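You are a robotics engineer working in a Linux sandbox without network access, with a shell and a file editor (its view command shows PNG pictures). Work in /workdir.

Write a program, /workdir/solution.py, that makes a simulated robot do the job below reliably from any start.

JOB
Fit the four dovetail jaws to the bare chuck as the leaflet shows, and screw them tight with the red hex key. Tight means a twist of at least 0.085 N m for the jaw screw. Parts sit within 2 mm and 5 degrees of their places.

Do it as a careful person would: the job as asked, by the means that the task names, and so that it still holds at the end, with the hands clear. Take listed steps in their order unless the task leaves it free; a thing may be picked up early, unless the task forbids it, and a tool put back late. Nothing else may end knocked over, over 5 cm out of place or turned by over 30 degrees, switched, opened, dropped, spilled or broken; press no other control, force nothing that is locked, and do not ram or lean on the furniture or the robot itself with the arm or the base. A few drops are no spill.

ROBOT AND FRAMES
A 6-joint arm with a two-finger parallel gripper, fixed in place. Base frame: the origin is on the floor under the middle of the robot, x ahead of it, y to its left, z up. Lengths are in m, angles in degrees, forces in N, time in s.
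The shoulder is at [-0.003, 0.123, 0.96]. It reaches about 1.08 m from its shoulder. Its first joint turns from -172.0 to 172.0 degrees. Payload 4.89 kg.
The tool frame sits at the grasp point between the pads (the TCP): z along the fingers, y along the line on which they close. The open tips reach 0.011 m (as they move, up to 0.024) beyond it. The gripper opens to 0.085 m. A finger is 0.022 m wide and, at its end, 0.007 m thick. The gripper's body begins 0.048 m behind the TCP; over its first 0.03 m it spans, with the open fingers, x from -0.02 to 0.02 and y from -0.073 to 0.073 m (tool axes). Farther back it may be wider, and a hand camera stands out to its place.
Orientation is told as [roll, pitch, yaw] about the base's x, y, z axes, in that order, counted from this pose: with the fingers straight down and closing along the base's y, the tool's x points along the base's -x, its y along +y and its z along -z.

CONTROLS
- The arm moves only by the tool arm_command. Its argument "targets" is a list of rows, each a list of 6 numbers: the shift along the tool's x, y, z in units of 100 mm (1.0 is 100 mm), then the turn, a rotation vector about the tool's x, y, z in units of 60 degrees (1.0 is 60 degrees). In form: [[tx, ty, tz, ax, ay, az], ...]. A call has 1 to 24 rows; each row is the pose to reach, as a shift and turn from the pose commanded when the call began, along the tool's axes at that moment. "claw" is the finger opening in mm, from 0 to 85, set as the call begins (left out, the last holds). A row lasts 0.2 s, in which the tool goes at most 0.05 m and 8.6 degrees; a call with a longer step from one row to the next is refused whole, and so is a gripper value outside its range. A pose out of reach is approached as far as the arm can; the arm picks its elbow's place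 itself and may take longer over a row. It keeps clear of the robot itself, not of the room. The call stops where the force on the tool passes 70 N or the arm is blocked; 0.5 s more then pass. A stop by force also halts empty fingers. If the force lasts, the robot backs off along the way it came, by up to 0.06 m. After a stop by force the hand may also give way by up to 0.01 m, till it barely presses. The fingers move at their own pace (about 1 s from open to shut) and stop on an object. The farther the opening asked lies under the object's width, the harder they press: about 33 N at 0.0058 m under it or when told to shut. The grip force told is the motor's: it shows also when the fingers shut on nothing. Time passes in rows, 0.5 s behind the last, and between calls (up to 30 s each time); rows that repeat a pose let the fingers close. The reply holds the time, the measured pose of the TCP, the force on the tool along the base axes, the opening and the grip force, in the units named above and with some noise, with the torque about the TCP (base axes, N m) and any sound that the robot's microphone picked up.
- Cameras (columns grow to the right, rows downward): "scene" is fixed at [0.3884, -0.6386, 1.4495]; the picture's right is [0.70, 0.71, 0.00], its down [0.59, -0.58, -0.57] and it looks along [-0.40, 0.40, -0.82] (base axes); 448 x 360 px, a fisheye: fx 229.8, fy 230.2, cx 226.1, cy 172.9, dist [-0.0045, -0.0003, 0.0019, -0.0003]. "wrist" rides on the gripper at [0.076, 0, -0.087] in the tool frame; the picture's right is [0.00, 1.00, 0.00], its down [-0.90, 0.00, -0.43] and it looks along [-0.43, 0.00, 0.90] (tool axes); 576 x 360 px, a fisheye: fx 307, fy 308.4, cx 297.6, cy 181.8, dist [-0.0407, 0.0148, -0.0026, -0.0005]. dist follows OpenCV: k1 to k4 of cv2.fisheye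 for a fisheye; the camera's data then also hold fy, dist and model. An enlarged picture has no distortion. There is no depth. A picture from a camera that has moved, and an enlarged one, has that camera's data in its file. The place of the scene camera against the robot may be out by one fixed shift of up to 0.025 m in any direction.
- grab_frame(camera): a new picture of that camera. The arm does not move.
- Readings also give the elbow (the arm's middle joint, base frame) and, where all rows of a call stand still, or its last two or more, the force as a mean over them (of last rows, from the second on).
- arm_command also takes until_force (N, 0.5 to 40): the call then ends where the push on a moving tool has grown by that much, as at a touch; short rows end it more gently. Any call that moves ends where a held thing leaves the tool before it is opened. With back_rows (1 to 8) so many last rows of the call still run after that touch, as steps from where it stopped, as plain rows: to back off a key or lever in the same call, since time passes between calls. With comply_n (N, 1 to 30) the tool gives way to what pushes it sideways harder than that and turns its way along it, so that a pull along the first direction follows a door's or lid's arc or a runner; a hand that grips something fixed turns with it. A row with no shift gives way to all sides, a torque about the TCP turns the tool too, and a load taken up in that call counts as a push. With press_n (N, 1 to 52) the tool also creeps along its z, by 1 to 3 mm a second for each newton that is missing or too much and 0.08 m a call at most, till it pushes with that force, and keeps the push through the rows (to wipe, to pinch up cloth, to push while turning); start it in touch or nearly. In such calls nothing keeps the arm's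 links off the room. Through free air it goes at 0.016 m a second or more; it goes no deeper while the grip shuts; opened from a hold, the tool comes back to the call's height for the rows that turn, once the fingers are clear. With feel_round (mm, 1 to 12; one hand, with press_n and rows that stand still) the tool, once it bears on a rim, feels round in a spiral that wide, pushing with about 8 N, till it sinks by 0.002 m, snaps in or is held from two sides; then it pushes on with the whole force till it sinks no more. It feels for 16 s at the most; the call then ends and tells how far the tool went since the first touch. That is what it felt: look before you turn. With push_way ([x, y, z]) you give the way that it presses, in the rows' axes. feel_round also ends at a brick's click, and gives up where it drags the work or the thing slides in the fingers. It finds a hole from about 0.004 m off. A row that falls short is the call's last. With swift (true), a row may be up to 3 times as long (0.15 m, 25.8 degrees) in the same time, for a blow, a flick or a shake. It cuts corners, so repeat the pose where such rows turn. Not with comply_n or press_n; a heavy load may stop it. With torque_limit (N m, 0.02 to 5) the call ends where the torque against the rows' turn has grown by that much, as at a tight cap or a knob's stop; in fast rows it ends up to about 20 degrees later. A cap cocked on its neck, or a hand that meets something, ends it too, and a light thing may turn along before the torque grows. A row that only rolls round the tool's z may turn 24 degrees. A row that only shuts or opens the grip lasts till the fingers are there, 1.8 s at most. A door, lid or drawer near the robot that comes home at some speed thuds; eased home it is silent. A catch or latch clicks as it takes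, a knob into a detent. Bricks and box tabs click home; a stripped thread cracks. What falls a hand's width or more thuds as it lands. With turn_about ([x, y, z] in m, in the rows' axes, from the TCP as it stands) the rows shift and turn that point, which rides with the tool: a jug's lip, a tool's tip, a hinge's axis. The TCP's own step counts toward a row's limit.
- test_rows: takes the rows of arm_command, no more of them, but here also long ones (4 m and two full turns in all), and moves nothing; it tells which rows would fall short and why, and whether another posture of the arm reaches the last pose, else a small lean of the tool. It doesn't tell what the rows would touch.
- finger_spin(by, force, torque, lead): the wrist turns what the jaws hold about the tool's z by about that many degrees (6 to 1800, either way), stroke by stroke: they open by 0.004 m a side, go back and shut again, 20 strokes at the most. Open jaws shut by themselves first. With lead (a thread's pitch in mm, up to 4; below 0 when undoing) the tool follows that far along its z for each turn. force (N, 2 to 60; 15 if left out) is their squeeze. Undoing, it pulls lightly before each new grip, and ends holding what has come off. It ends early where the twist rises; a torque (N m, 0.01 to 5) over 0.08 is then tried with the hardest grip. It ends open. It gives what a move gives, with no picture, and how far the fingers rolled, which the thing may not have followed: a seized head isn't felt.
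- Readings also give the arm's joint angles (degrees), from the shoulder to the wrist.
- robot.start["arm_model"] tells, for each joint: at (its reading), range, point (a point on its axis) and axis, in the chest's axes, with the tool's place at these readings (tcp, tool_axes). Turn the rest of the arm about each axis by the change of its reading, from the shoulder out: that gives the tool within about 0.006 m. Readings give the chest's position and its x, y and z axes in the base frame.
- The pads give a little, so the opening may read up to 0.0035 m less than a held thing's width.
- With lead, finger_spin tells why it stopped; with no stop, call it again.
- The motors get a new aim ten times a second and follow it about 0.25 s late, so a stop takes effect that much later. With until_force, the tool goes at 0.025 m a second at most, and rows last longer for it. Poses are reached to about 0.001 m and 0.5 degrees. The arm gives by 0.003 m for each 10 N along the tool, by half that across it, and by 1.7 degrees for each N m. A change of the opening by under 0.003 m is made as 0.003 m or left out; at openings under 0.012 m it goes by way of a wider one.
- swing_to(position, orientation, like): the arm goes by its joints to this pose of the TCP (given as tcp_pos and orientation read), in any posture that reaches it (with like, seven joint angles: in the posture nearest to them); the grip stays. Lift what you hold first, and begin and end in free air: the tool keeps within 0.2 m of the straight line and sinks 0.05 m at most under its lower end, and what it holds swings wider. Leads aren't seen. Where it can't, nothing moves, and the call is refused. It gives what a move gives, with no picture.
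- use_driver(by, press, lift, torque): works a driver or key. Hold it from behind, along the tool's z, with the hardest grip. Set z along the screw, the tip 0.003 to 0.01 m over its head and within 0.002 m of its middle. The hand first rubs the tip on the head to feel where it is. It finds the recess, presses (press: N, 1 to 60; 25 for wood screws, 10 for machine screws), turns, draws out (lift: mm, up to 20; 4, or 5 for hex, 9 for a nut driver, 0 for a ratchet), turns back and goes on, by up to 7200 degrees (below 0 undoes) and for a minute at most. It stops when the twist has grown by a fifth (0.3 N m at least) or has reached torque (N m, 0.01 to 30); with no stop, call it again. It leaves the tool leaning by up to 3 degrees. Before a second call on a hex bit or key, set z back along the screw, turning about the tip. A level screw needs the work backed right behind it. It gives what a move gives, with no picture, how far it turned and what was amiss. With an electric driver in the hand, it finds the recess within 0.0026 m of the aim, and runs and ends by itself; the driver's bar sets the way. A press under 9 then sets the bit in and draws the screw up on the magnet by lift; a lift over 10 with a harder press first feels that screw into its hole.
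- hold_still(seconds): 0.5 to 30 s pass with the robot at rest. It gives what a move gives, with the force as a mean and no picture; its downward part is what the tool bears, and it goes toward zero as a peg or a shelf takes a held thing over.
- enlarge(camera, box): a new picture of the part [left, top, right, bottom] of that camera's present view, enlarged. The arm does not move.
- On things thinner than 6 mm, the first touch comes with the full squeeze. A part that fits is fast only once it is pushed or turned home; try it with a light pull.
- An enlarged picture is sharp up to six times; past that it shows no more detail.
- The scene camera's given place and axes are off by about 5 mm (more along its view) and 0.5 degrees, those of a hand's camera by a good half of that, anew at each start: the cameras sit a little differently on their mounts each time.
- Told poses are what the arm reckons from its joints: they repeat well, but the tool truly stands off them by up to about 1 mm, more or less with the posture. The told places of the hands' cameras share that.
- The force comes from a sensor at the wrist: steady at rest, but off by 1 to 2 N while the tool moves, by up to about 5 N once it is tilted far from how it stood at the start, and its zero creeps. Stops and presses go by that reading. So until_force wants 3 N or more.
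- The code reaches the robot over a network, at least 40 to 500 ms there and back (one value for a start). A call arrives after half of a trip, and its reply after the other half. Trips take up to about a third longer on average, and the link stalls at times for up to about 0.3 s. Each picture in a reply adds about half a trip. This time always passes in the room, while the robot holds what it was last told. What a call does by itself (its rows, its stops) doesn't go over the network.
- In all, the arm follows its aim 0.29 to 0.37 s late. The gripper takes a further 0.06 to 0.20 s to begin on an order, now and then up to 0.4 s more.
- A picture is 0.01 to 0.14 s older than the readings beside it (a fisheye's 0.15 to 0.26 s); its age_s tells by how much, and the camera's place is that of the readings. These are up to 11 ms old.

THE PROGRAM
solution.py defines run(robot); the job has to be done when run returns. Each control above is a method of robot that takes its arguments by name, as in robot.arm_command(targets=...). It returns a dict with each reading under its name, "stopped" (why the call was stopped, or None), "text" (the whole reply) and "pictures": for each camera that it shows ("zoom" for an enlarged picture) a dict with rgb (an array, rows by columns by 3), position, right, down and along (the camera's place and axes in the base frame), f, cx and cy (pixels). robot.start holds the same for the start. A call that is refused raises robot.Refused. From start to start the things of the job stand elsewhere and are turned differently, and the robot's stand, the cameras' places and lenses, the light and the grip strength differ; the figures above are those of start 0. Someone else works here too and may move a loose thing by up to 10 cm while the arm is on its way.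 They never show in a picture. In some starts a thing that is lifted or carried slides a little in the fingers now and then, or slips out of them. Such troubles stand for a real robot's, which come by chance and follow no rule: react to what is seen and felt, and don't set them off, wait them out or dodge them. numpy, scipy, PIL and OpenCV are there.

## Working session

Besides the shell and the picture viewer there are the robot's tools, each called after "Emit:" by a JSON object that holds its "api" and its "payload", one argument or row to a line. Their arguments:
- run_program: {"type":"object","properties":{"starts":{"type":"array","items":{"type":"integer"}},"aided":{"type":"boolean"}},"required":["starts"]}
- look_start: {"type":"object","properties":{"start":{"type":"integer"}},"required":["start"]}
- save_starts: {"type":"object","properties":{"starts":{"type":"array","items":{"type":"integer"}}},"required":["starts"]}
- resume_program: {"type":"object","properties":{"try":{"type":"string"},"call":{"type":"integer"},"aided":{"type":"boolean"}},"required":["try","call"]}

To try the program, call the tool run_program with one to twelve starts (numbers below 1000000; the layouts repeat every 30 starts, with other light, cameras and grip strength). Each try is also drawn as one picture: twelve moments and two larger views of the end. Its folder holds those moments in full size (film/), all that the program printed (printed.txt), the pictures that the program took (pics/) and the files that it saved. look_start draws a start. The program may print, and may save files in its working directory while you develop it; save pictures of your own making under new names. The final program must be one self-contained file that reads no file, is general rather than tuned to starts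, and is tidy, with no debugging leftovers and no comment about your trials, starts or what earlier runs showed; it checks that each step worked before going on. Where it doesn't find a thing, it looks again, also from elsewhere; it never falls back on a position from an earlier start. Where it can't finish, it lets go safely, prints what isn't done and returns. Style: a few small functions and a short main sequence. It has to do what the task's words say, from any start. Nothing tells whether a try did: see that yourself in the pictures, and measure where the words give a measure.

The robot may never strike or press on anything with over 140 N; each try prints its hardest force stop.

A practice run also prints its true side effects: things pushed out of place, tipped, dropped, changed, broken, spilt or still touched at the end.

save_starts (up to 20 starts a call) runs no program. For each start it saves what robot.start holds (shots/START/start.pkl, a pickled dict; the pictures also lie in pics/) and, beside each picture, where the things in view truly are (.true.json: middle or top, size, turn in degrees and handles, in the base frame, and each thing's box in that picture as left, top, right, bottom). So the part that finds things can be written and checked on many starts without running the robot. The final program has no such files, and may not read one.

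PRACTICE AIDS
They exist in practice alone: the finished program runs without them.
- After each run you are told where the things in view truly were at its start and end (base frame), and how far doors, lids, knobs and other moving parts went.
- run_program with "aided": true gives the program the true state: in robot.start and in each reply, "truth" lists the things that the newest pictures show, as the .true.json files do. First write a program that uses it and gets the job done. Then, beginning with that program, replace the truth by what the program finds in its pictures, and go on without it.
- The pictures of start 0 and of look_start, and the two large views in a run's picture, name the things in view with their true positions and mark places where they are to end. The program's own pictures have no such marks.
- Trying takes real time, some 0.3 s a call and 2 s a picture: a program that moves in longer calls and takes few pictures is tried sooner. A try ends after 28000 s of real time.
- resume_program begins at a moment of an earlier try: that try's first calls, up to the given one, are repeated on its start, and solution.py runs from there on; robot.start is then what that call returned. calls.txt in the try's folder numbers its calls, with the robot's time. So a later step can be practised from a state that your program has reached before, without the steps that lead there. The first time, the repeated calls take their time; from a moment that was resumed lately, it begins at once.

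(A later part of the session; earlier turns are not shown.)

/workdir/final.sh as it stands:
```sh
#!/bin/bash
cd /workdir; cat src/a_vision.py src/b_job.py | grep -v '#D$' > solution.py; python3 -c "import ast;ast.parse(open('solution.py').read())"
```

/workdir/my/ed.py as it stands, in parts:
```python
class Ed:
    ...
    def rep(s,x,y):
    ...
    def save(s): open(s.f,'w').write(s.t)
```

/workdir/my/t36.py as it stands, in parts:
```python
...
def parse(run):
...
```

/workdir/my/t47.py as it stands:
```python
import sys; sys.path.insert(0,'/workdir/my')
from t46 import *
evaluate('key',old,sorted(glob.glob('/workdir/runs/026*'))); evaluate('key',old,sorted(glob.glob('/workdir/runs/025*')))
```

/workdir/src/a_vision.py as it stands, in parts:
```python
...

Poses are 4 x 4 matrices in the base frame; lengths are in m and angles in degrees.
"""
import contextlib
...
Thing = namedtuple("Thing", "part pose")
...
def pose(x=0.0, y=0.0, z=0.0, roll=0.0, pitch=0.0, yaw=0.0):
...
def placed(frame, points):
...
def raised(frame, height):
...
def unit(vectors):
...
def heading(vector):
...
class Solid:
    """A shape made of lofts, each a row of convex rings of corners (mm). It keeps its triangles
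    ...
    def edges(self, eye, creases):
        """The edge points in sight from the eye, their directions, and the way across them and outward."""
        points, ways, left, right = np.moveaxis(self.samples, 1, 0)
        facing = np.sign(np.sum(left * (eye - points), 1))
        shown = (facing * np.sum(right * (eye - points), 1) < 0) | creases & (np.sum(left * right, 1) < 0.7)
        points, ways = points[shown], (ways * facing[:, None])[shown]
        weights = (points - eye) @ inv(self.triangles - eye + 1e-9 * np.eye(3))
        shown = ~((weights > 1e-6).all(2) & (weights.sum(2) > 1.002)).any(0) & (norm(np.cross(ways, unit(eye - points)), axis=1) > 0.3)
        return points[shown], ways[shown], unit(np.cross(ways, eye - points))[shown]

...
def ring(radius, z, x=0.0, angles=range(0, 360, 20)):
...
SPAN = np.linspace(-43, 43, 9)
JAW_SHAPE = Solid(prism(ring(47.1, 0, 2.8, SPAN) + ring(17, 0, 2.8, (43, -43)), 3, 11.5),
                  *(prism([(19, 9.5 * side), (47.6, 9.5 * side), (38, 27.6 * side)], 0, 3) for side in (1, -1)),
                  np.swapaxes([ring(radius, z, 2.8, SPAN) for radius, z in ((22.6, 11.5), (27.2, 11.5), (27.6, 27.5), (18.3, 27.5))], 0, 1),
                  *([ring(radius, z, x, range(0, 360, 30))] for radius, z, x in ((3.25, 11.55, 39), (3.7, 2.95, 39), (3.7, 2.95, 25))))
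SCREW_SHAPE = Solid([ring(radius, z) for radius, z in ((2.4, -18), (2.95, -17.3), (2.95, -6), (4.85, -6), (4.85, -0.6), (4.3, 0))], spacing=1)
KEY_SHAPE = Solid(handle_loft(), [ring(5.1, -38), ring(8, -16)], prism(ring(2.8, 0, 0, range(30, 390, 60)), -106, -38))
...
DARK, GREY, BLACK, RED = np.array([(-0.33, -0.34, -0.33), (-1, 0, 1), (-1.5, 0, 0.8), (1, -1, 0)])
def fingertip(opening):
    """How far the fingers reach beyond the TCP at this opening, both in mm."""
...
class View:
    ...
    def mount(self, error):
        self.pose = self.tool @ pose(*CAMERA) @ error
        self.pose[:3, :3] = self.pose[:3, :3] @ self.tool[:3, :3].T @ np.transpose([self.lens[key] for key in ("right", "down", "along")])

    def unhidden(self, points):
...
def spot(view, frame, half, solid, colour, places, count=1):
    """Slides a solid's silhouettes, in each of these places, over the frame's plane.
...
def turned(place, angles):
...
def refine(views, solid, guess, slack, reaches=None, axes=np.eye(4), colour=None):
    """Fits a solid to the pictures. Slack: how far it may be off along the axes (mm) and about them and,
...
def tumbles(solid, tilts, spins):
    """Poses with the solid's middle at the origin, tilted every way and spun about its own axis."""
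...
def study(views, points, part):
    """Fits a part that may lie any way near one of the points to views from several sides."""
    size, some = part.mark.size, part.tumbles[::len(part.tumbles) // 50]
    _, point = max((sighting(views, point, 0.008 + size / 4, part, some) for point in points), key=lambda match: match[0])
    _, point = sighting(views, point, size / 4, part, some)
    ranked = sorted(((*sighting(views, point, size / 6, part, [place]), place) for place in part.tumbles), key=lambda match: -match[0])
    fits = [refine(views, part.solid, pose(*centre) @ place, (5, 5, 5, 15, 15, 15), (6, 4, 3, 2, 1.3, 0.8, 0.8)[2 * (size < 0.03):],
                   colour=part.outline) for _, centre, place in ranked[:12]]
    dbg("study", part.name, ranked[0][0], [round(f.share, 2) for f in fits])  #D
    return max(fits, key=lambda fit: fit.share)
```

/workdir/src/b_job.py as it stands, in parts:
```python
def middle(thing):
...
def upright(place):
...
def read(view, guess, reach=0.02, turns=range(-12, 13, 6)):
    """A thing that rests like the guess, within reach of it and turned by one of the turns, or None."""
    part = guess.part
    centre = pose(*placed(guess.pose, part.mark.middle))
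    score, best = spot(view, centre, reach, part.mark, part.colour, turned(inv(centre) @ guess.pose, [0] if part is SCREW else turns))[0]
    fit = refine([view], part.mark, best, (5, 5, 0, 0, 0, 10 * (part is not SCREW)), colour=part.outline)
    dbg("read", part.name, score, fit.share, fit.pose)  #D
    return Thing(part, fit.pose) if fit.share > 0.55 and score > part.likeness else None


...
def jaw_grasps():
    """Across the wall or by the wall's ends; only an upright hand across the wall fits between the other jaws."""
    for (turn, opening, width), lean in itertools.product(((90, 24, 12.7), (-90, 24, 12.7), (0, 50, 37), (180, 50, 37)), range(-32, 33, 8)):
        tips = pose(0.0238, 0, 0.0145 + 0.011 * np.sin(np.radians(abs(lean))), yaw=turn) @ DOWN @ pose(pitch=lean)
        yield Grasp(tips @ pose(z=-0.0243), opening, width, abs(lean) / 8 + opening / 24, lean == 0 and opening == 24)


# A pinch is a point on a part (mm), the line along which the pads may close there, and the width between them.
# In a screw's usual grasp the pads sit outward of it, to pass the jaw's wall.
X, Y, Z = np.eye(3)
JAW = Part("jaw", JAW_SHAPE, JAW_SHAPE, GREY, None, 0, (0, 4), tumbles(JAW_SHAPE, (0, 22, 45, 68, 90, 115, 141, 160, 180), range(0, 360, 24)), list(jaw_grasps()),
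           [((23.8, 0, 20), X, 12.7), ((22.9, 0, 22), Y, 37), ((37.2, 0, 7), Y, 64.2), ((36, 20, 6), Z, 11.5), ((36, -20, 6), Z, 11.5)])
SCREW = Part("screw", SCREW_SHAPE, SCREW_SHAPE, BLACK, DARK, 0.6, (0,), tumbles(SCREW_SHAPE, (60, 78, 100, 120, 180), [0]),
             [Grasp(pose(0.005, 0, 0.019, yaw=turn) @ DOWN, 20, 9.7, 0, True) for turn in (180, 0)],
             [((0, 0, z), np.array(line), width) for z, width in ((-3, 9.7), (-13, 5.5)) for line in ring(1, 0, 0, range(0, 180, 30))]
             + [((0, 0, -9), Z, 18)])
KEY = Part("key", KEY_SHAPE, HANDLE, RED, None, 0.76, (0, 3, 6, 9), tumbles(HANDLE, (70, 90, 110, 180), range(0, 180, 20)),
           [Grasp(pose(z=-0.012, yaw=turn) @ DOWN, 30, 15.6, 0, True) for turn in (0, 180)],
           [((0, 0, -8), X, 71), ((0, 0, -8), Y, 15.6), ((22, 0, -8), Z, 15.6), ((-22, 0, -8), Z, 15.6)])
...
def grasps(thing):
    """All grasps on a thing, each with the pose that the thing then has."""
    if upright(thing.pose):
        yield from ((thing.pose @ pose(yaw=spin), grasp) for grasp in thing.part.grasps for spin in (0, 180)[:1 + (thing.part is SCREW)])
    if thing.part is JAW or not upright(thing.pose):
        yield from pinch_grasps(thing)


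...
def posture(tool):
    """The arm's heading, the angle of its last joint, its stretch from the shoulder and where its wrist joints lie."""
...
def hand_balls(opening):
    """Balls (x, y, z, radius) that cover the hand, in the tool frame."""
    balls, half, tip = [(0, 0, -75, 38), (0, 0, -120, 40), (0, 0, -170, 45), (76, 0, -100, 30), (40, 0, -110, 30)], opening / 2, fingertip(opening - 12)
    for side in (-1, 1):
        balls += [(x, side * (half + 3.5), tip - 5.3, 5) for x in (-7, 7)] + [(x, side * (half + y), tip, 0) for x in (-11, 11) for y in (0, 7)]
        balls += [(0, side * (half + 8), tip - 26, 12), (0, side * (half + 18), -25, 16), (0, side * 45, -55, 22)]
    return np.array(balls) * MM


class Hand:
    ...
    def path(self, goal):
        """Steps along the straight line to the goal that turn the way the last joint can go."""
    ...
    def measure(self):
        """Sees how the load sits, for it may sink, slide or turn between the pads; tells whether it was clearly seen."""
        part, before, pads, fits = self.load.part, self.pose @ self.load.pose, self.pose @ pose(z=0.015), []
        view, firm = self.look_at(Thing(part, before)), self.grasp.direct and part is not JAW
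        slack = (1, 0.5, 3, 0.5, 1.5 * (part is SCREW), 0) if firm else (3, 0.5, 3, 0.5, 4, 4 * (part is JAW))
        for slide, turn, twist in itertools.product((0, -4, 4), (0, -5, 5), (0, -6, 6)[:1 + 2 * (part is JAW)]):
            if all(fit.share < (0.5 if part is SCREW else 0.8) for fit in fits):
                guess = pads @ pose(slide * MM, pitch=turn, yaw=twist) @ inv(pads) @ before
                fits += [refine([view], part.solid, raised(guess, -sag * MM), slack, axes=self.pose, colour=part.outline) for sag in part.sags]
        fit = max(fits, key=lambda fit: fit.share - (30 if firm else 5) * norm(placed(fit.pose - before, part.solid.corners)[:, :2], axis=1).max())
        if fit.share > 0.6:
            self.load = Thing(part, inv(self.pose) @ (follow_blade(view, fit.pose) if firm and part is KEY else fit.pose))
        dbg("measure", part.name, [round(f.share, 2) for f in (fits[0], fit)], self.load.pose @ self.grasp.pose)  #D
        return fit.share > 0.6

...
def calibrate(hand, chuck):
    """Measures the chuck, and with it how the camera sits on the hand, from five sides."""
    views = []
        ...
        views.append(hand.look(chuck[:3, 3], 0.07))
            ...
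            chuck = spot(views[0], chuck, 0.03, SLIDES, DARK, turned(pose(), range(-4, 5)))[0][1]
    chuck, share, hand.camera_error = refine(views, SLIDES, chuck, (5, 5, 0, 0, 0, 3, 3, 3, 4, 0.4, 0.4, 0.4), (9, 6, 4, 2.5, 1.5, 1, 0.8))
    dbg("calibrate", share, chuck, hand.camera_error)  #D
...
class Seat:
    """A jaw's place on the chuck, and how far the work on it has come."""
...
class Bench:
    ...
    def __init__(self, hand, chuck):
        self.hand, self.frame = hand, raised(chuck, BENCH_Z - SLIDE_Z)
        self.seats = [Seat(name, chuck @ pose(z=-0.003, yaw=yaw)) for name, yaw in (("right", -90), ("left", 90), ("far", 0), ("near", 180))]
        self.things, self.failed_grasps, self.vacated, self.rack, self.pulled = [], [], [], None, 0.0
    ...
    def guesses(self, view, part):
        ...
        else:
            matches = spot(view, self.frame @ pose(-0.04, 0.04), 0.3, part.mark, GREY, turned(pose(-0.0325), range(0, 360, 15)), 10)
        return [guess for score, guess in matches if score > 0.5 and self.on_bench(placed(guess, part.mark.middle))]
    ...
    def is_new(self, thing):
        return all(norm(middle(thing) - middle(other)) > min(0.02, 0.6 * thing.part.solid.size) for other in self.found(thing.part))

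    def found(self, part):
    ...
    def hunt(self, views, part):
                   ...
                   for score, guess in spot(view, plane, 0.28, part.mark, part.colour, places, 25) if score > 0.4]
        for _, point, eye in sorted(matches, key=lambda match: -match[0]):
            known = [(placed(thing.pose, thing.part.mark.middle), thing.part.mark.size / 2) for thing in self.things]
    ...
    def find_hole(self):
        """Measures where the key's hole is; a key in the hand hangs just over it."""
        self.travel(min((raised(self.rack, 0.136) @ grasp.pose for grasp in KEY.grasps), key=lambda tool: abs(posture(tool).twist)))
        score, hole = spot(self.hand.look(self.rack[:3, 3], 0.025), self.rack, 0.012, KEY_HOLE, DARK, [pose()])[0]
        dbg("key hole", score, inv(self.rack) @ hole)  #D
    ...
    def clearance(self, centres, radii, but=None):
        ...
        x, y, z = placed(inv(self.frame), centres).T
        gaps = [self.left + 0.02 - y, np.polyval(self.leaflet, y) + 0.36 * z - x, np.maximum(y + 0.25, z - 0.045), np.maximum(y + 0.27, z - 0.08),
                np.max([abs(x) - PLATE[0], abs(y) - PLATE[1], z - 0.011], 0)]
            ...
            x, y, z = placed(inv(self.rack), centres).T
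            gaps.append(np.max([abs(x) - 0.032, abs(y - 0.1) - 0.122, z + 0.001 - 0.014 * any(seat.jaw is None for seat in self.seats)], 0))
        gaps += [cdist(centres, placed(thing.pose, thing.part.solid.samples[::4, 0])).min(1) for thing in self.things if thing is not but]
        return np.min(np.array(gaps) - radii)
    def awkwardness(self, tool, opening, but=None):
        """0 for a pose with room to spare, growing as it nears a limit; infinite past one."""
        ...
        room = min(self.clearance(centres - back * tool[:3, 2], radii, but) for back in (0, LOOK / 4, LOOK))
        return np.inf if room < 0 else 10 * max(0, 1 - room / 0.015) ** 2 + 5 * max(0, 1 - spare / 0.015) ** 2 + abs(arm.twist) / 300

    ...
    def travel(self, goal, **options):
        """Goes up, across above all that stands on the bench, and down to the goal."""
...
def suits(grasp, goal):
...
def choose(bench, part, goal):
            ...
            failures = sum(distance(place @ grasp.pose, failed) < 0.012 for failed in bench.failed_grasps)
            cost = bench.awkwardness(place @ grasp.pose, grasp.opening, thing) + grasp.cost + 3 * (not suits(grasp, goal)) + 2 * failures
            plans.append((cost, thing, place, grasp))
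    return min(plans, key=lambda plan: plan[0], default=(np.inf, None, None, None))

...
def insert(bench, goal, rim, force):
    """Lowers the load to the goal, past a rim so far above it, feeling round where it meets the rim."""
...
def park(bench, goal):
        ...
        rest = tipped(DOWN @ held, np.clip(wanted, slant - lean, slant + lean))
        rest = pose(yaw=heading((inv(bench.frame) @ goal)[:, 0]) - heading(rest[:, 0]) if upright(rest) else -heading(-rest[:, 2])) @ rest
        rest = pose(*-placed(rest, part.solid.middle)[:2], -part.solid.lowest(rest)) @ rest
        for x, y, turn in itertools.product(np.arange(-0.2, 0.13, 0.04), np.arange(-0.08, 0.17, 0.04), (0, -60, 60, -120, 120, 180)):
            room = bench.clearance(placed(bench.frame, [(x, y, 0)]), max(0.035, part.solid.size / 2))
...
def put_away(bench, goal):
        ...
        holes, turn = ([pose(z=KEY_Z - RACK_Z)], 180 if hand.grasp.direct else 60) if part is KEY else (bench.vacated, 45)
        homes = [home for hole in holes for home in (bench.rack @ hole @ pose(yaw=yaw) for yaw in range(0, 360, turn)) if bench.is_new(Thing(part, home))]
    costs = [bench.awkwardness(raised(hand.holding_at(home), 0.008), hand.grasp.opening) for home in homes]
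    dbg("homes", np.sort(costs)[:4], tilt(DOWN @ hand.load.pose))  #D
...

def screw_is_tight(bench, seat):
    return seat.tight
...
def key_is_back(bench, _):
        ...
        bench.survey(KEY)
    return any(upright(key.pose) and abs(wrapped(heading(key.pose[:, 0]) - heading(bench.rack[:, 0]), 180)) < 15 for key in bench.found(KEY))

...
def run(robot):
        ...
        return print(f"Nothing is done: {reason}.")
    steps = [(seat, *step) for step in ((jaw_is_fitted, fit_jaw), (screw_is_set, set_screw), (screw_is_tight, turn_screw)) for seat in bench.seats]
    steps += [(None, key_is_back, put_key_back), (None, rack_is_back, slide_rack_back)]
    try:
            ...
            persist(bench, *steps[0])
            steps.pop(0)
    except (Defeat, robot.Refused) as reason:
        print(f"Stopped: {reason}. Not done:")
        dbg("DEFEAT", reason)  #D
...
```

```bash
cd /workdir; cp solution.py /tmp/before.py; python3 - <<'E'
import sys; sys.path.insert(0,'/workdir/my')
from ed import Ed
def wrap(e,head,tail,indent):
    e.rep(head+' '+tail, head+'\n'+' '*indent+tail)
a=Ed('a_vision.py')
a.rep('''        shown = ~((weights > 1e-6).all(2) & (weights.sum(2) > 1.002)).any(0) & (norm(np.cross(ways, unit(eye - points)), axis=1) > 0.3)
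''','''        covered = ((weights > 1e-6).all(2) & (weights.sum(2) > 1.002)).any(0)
        shown = ~covered & (norm(np.cross(ways, unit(eye - points)), axis=1) > 0.3)
''')
wrap(a,'np.swapaxes([ring(radius, z, 2.8, SPAN)','for radius, z in ((22.6',31)
wrap(a,'*([ring(radius, z, x, range(0, 360, 30))]','for radius, z, x',20)
wrap(a,'SCREW_SHAPE = Solid([ring(radius, z)','for radius, z in',21)
a.rep('''        self.pose[:3, :3] = self.pose[:3, :3] @ self.tool[:3, :3].T @ np.transpose([self.lens[key] for key in ("right", "down", "along")])
''','''        told = np.transpose([self.lens[key] for key in ("right", "down", "along")])
        self.pose[:3, :3] = self.pose[:3, :3] @ self.tool[:3, :3].T @ told
''')
wrap(a,'place) for place in part.tumbles),','key=lambda match: -match[0])',20)
a.rep('''    fits = [refine(views, part.solid, pose(*centre) @ place, (5, 5, 5, 15, 15, 15), (6, 4, 3, 2, 1.3, 0.8, 0.8)[2 * (size < 0.03):],
                   colour=part.outline) for _, centre, place in ranked[:12]]
''','''    reaches = (6, 4, 3, 2, 1.3, 0.8, 0.8)[2 * (size < 0.03):]
    fits = [refine(views, part.solid, pose(*centre) @ place, (5, 5, 5, 15, 15, 15), reaches, colour=part.outline)
            for _, centre, place in ranked[:12]]
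''')
a.rep('''Poses are 4 x 4 matrices in the base frame; lengths are in m and angles in degrees.
''','''Everything is found by fitting the parts' shapes to pictures of the wrist camera. Each step is a check and an action,
repeated until the check passes. Poses are 4 x 4 matrices in the base frame; lengths are in m and angles in degrees.
''')
a.save()
b=Ed('b_job.py')
b.rep('''    score, best = spot(view, centre, reach, part.mark, part.colour, turned(inv(centre) @ guess.pose, [0] if part is SCREW else turns))[0]
''','''    places = turned(inv(centre) @ guess.pose, [0] if part is SCREW else turns)
    score, best = spot(view, centre, reach, part.mark, part.colour, places)[0]
''')
b.rep('''    for (turn, opening, width), lean in itertools.product(((90, 24, 12.7), (-90, 24, 12.7), (0, 50, 37), (180, 50, 37)), range(-32, 33, 8)):
''','''    ways = (90, 24, 12.7), (-90, 24, 12.7), (0, 50, 37), (180, 50, 37)
    for (turn, opening, width), lean in itertools.product(ways, range(-32, 33, 8)):
''')
wrap(b,'GREY, None, 0, (0, 4),','tumbles(JAW_SHAPE',11)
wrap(b,'((37.2, 0, 7), Y, 64.2),','((36, 20, 6)',12)
wrap(b,'[((0, 0, z), np.array(line), width) for z, width in ((-3, 9.7), (-13, 5.5))','for line in ring',14)
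b.rep('''range(0, 180, 30))]
             + [((0, 0, -9), Z, 18)])''','''range(0, 180, 30))] + [((0, 0, -9), Z, 18)])''')
b.rep('''        yield from ((thing.pose @ pose(yaw=spin), grasp) for grasp in thing.part.grasps for spin in (0, 180)[:1 + (thing.part is SCREW)])
''','''        spins = (0, 180) if thing.part is SCREW else (0,)
        yield from ((thing.pose @ pose(yaw=spin), grasp) for grasp in thing.part.grasps for spin in spins)
''')
b.rep('''    balls, half, tip = [(0, 0, -75, 38), (0, 0, -120, 40), (0, 0, -170, 45), (76, 0, -100, 30), (40, 0, -110, 30)], opening / 2, fingertip(opening - 12)
''','''    balls = [(0, 0, -75, 38), (0, 0, -120, 40), (0, 0, -170, 45), (76, 0, -100, 30), (40, 0, -110, 30)]
    half, tip = opening / 2, fingertip(opening - 12)
''')
b.rep('''for x in (-7, 7)] + [(x, side''','''for x in (-7, 7)]
        balls += [(x, side''')
wrap(b,'axes=self.pose, colour=part.outline)','for sag in part.sags]',25)
b.rep('''        fit = max(fits, key=lambda fit: fit.share - (30 if firm else 5) * norm(placed(fit.pose - before, part.solid.corners)[:, :2], axis=1).max())
''','''        sideways = np.array([norm(placed(fit.pose - before, part.solid.corners)[:, :2], axis=1).max() for fit in fits])
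        fit = fits[np.argmax([fit.share for fit in fits] - (30 if firm else 5) * sideways)]
''')
wrap(b,'(5, 5, 0, 0, 0, 3, 3, 3, 4, 0.4, 0.4, 0.4),','(9, 6, 4',45)
wrap(b,'[Seat(name, chuck @ pose(z=-0.003, yaw=yaw))','for name, yaw',22)
wrap(b,'0.3, part.mark, GREY,','turned(pose(-0.0325)',27)
b.rep('''        return all(norm(middle(thing) - middle(other)) > min(0.02, 0.6 * thing.part.solid.size) for other in self.found(thing.part))
''','''        apart = min(0.02, 0.6 * thing.part.solid.size)
        return all(norm(middle(thing) - middle(other)) > apart for other in self.found(thing.part))
''')
b.rep('''        self.travel(min((raised(self.rack, 0.136) @ grasp.pose for grasp in KEY.grasps), key=lambda tool: abs(posture(tool).twist)))
''','''        tools = [raised(self.rack, 0.136) @ grasp.pose for grasp in KEY.grasps]
        self.travel(min(tools, key=lambda tool: abs(posture(tool).twist)))
''')
wrap(b,'+ 0.36 * z - x,','np.maximum(y + 0.25',16)
b.rep('''            gaps.append(np.max([abs(x) - 0.032, abs(y - 0.1) - 0.122, z + 0.001 - 0.014 * any(seat.jaw is None for seat in self.seats)], 0))
''','''            top = 0.013 if any(seat.jaw is None for seat in self.seats) else -0.001
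            gaps.append(np.max([abs(x) - 0.032, abs(y - 0.1) - 0.122, z - top], 0))
''')
wrap(b,'thing.part.solid.samples[::4, 0])).min(1)','for thing in self.things if thing is not but]',17)
b.rep('''        return np.inf if room < 0 else 10 * max(''','''        if room < 0:
            return np.inf
        return 10 * max(''')
b.rep('''            cost = bench.awkwardness(place @ grasp.pose, grasp.opening, thing) + grasp.cost + 3 * (not suits(grasp, goal)) + 2 * failures
            plans.append((cost, thing, place, grasp))
''','''            cost = bench.awkwardness(place @ grasp.pose, grasp.opening, thing) + grasp.cost
            plans.append((cost + 3 * (not suits(grasp, goal)) + 2 * failures, thing, place, grasp))
''')
b.rep('''        rest = pose(yaw=heading((inv(bench.frame) @ goal)[:, 0]) - heading(rest[:, 0]) if upright(rest) else -heading(-rest[:, 2])) @ rest
''','''        yaw = heading((inv(bench.frame) @ goal)[:, 0]) - heading(rest[:, 0]) if upright(rest) else -heading(-rest[:, 2])
        rest = pose(yaw=yaw) @ rest
''')
wrap(b,'np.arange(-0.08, 0.17, 0.04),','(0, -60, 60',44)
b.rep('''        homes = [home for hole in holes for home in (bench.rack @ hole @ pose(yaw=yaw) for yaw in range(0, 360, turn)) if bench.is_new(Thing(part, home))]
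''','''        homes = [bench.rack @ hole @ pose(yaw=yaw) for hole in holes for yaw in range(0, 360, turn)]
        homes = [home for home in homes if bench.is_new(Thing(part, home))]
''')
wrap(b,'heading(bench.rack[:, 0]), 180)) < 15','for key in bench.found(KEY))',15)
b.rep('''    steps = [(seat, *step) for step in ((jaw_is_fitted, fit_jaw), (screw_is_set, set_screw), (screw_is_tight, turn_screw)) for seat in bench.seats]
''','''    stages = (jaw_is_fitted, fit_jaw), (screw_is_set, set_screw), (screw_is_tight, turn_screw)
    steps = [(seat, *stage) for stage in stages for seat in bench.seats]
''')
b.rep('''            steps.pop(0)
''','''            steps.pop(0)
        print("All four jaws are fitted and screwed tight, and the key is back in the rack.")
''')
b.rep('''def screw_is_tight(bench, seat):''','''def screw_is_tight(_, seat):''')
b.rep('''# A pinch is a point on a part''','''# A part is spotted by its mark, the piece of its solid that has the colour, with a correlation above its likeness.
# Its sags (mm) are how far it may have sunk between the pads, its tumbles the ways in which it may lie.
# A pinch is a point on a part''')
b.save()
E
./final.sh; awk 'length>130' solution.py | wc -l; diff <(python3 -c "import ast;print(ast.unparse(ast.parse(open('/tmp/before.py').read())))") <(python3 -c "import ast;print(ast.unparse(ast.parse(open('solution.py').read())))") | cut -c1-230 | grep '^>' ; python3 -c "import solution"; tail -75 solution.py; grep use_driver runs/027_start75/calls.txt | head -2 | cut -c1-300; python3 my/t47.py
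```

```text
0
> Everything is found by fitting the parts' shapes to pictures of the wrist camera. Each step is a check and an action,
> repeated until the check passes. Poses are 4 x 4 matrices in the base frame; lengths are in m and angles in degrees.
>         covered = ((weights > 1e-06).all(2) & (weights.sum(2) > 1.002)).any(0)
>         shown = ~covered & (norm(np.cross(ways, unit(eye - points)), axis=1) > 0.3)
>         told = np.transpose([self.lens[key] for key in ('right', 'down', 'along')])
>         self.pose[:3, :3] = self.pose[:3, :3] @ self.tool[:3, :3].T @ told
>     reaches = (6, 4, 3, 2, 1.3, 0.8, 0.8)[2 * (size < 0.03):]
>     fits = [refine(views, part.solid, pose(*centre) @ place, (5, 5, 5, 15, 15, 15), reaches, colour=part.outline) for _, centre, place in ranked[:12]]
>     places = turned(inv(centre) @ guess.pose, [0] if part is SCREW else turns)
>     score, best = spot(view, centre, reach, part.mark, part.colour, places)[0]
>     ways = ((90, 24, 12.7), (-90, 24, 12.7), (0, 50, 37), (180, 50, 37))
>     for (turn, opening, width), lean in itertools.product(ways, range(-32, 33, 8)):
>         spins = (0, 180) if thing.part is SCREW else (0,)
>         yield from ((thing.pose @ pose(yaw=spin), grasp) for grasp in thing.part.grasps for spin in spins)
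>     balls = [(0, 0, -75, 38), (0, 0, -120, 40), (0, 0, -170, 45), (76, 0, -100, 30), (40, 0, -110, 30)]
>     half, tip = (opening / 2, fingertip(opening - 12))
>         balls += [(x, side * (half + 3.5), tip - 5.3, 5) for x in (-7, 7)]
>         balls += [(x, side * (half + y), tip, 0) for x in (-11, 11) for y in (0, 7)]
>         sideways = np.array([norm(placed(fit.pose - before, part.solid.corners)[:, :2], axis=1).max() for fit in fits])
>         fit = fits[np.argmax([fit.share for fit in fits] - (30 if firm else 5) * sideways)]
>         apart = min(0.02, 0.6 * thing.part.solid.size)
>         return all((norm(middle(thing) - middle(other)) > apart for other in self.found(thing.part)))
>         tools = [raised(self.rack, 0.136) @ grasp.pose for grasp in KEY.grasps]
>         self.travel(min(tools, key=lambda tool: abs(posture(tool).twist)))
>             top = 0.013 if any((seat.jaw is None for seat in self.seats)) else -0.001
>             gaps.append(np.max([abs(x) - 0.032, abs(y - 0.1) - 0.122, z - top], 0))
>         if room < 0:
>             return np.inf
>         return 10 * max(0, 1 - room / 0.015) ** 2 + 5 * max(0, 1 - spare / 0.015) ** 2 + abs(arm.twist) / 300
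>             cost = bench.awkwardness(place @ grasp.pose, grasp.opening, thing) + grasp.cost
>             plans.append((cost + 3 * (not suits(grasp, goal)) + 2 * failures, thing, place, grasp))
>         yaw = heading((inv(bench.frame) @ goal)[:, 0]) - heading(rest[:, 0]) if upright(rest) else -heading(-rest[:, 2])
>         rest = pose(yaw=yaw) @ rest
>         homes = [bench.rack @ hole @ pose(yaw=yaw) for hole in holes for yaw in range(0, 360, turn)]
>         homes = [home for home in homes if bench.is_new(Thing(part, home))]
> def screw_is_tight(_, seat):
>     stages = ((jaw_is_fitted, fit_jaw), (screw_is_set, set_screw), (screw_is_tight, turn_screw))
>     steps = [(seat, *stage) for stage in stages for seat in bench.seats]
>         print('All four jaws are fitted and screwed tight, and the key is back in the rack.')
        screw = refine([hand.look(seat.screw()[:3, 3], 0.025)], SCREW_SHAPE, seat.screw(0.0175), (0.3, 0.3, 3), colour=DARK).pose
        if screw[2, 3] < seat.screw(0.02)[2, 3]:
            seat.tight, seat.stalled = seat.stalled or reply["wrist_torque"][2] < -TWIST, True


def key_is_back(bench, _):
    if bench.hand.load is None:
        bench.survey(KEY)
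    return any(upright(key.pose) and abs(wrapped(heading(key.pose[:, 0]) - heading(bench.rack[:, 0]), 180)) < 15
               for key in bench.found(KEY))


def put_key_back(bench, _):
    if bench.hand.load is None:
        fetch(bench, KEY, bench.rack)
    put_away(bench, bench.rack)


def rack_is_back(bench, _):
    return bench.pulled < 0.01


def slide_rack_back(bench, _):
    slide_rack(bench, -bench.pulled)


# ---------------------------------------------------------------- the job

def empty_hand(bench):
    for way in (put_away, put_away, park, set_down):
        with contextlib.suppress(Mishap, bench.hand.robot.Refused):
            if bench.hand.load:
                way(bench, bench.frame)


def persist(bench, seat, check, action):
    """Acts until the check passes. After a mishap it empties the hand and forgets where things were."""
    for _ in range(40):
        try:
            if check(bench, seat):
                return
            action(bench, seat)
        except Mishap as mishap:
            print(f"Trying again: {mishap}.")
            empty_hand(bench)
            bench.things = []
    raise Defeat("a step failed again and again")


def find_bench(hand):
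    for _ in range(3):
        with contextlib.suppress(Mishap):
            return Bench(hand, calibrate(hand, find_chuck(hand)))
    raise Defeat("the chuck is not to be found")


def run(robot):
    try:
        bench = find_bench(Hand(robot))
    except (Defeat, robot.Refused) as reason:
        return print(f"Nothing is done: {reason}.")
    stages = (jaw_is_fitted, fit_jaw), (screw_is_set, set_screw), (screw_is_tight, turn_screw)
    steps = [(seat, *stage) for stage in stages for seat in bench.seats]
    steps += [(None, key_is_back, put_key_back), (None, rack_is_back, slide_rack_back)]
    try:
        while steps:
            persist(bench, *steps[0])
            steps.pop(0)
        print("All four jaws are fitted and screwed tight, and the key is back in the rack.")
    except (Defeat, robot.Refused) as reason:
        print(f"Stopped: {reason}. Not done:")
        for seat, check, action in steps:
            if check is not rack_is_back or not rack_is_back(bench, seat):
                print("-", action.__name__.replace("_", " "), f"({seat.name})" if seat else "")
        empty_hand(bench)
430 769.4 s use_driver
441 839.0 s use_driver
key old {} 151 mean [ 0.2 -0.   0.1] std [6. 6. 5.] share [100. 100. 100. 100.]
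[[ 26.   78.  400.    0.9  -0.8  51.8  -3.5   0.6   1.5   3.3   1. ]
 [ 26.   78.  439.    0.4  -0.6  51.9   2.2   0.5   0.6   2.4   1. ]]
key old {} 319 mean [ 0.4 -0.1  0.1] std [6. 4. 9.] share [100. 100. 100. 100.]
[[ 25.   61.  591.   -0.8   0.   53.1   3.2  -0.1  -2.2   2.5   1. ]
 [ 25.   75.  690.   -0.3   0.1  50.1   2.   -0.6   0.1   2.    1. ]]
```

```bash
cd /workdir && ls && wc solution.py && cat final.sh && md5sum solution.py
```

```text
final.sh
mk.sh
my
pics
runs
shots
solution.py
src
src_v1
src_v2
src_v3
src_v4
src_v5
src_v6
src_v7
start0
 1118  7175 56314 solution.py
#!/bin/bash
cd /workdir; cat src/a_vision.py src/b_job.py | grep -v '#D$' > solution.py; python3 -c "import ast;ast.parse(open('solution.py').read())"
1fad4d884c869a944f6ced3285d66798  solution.py
```

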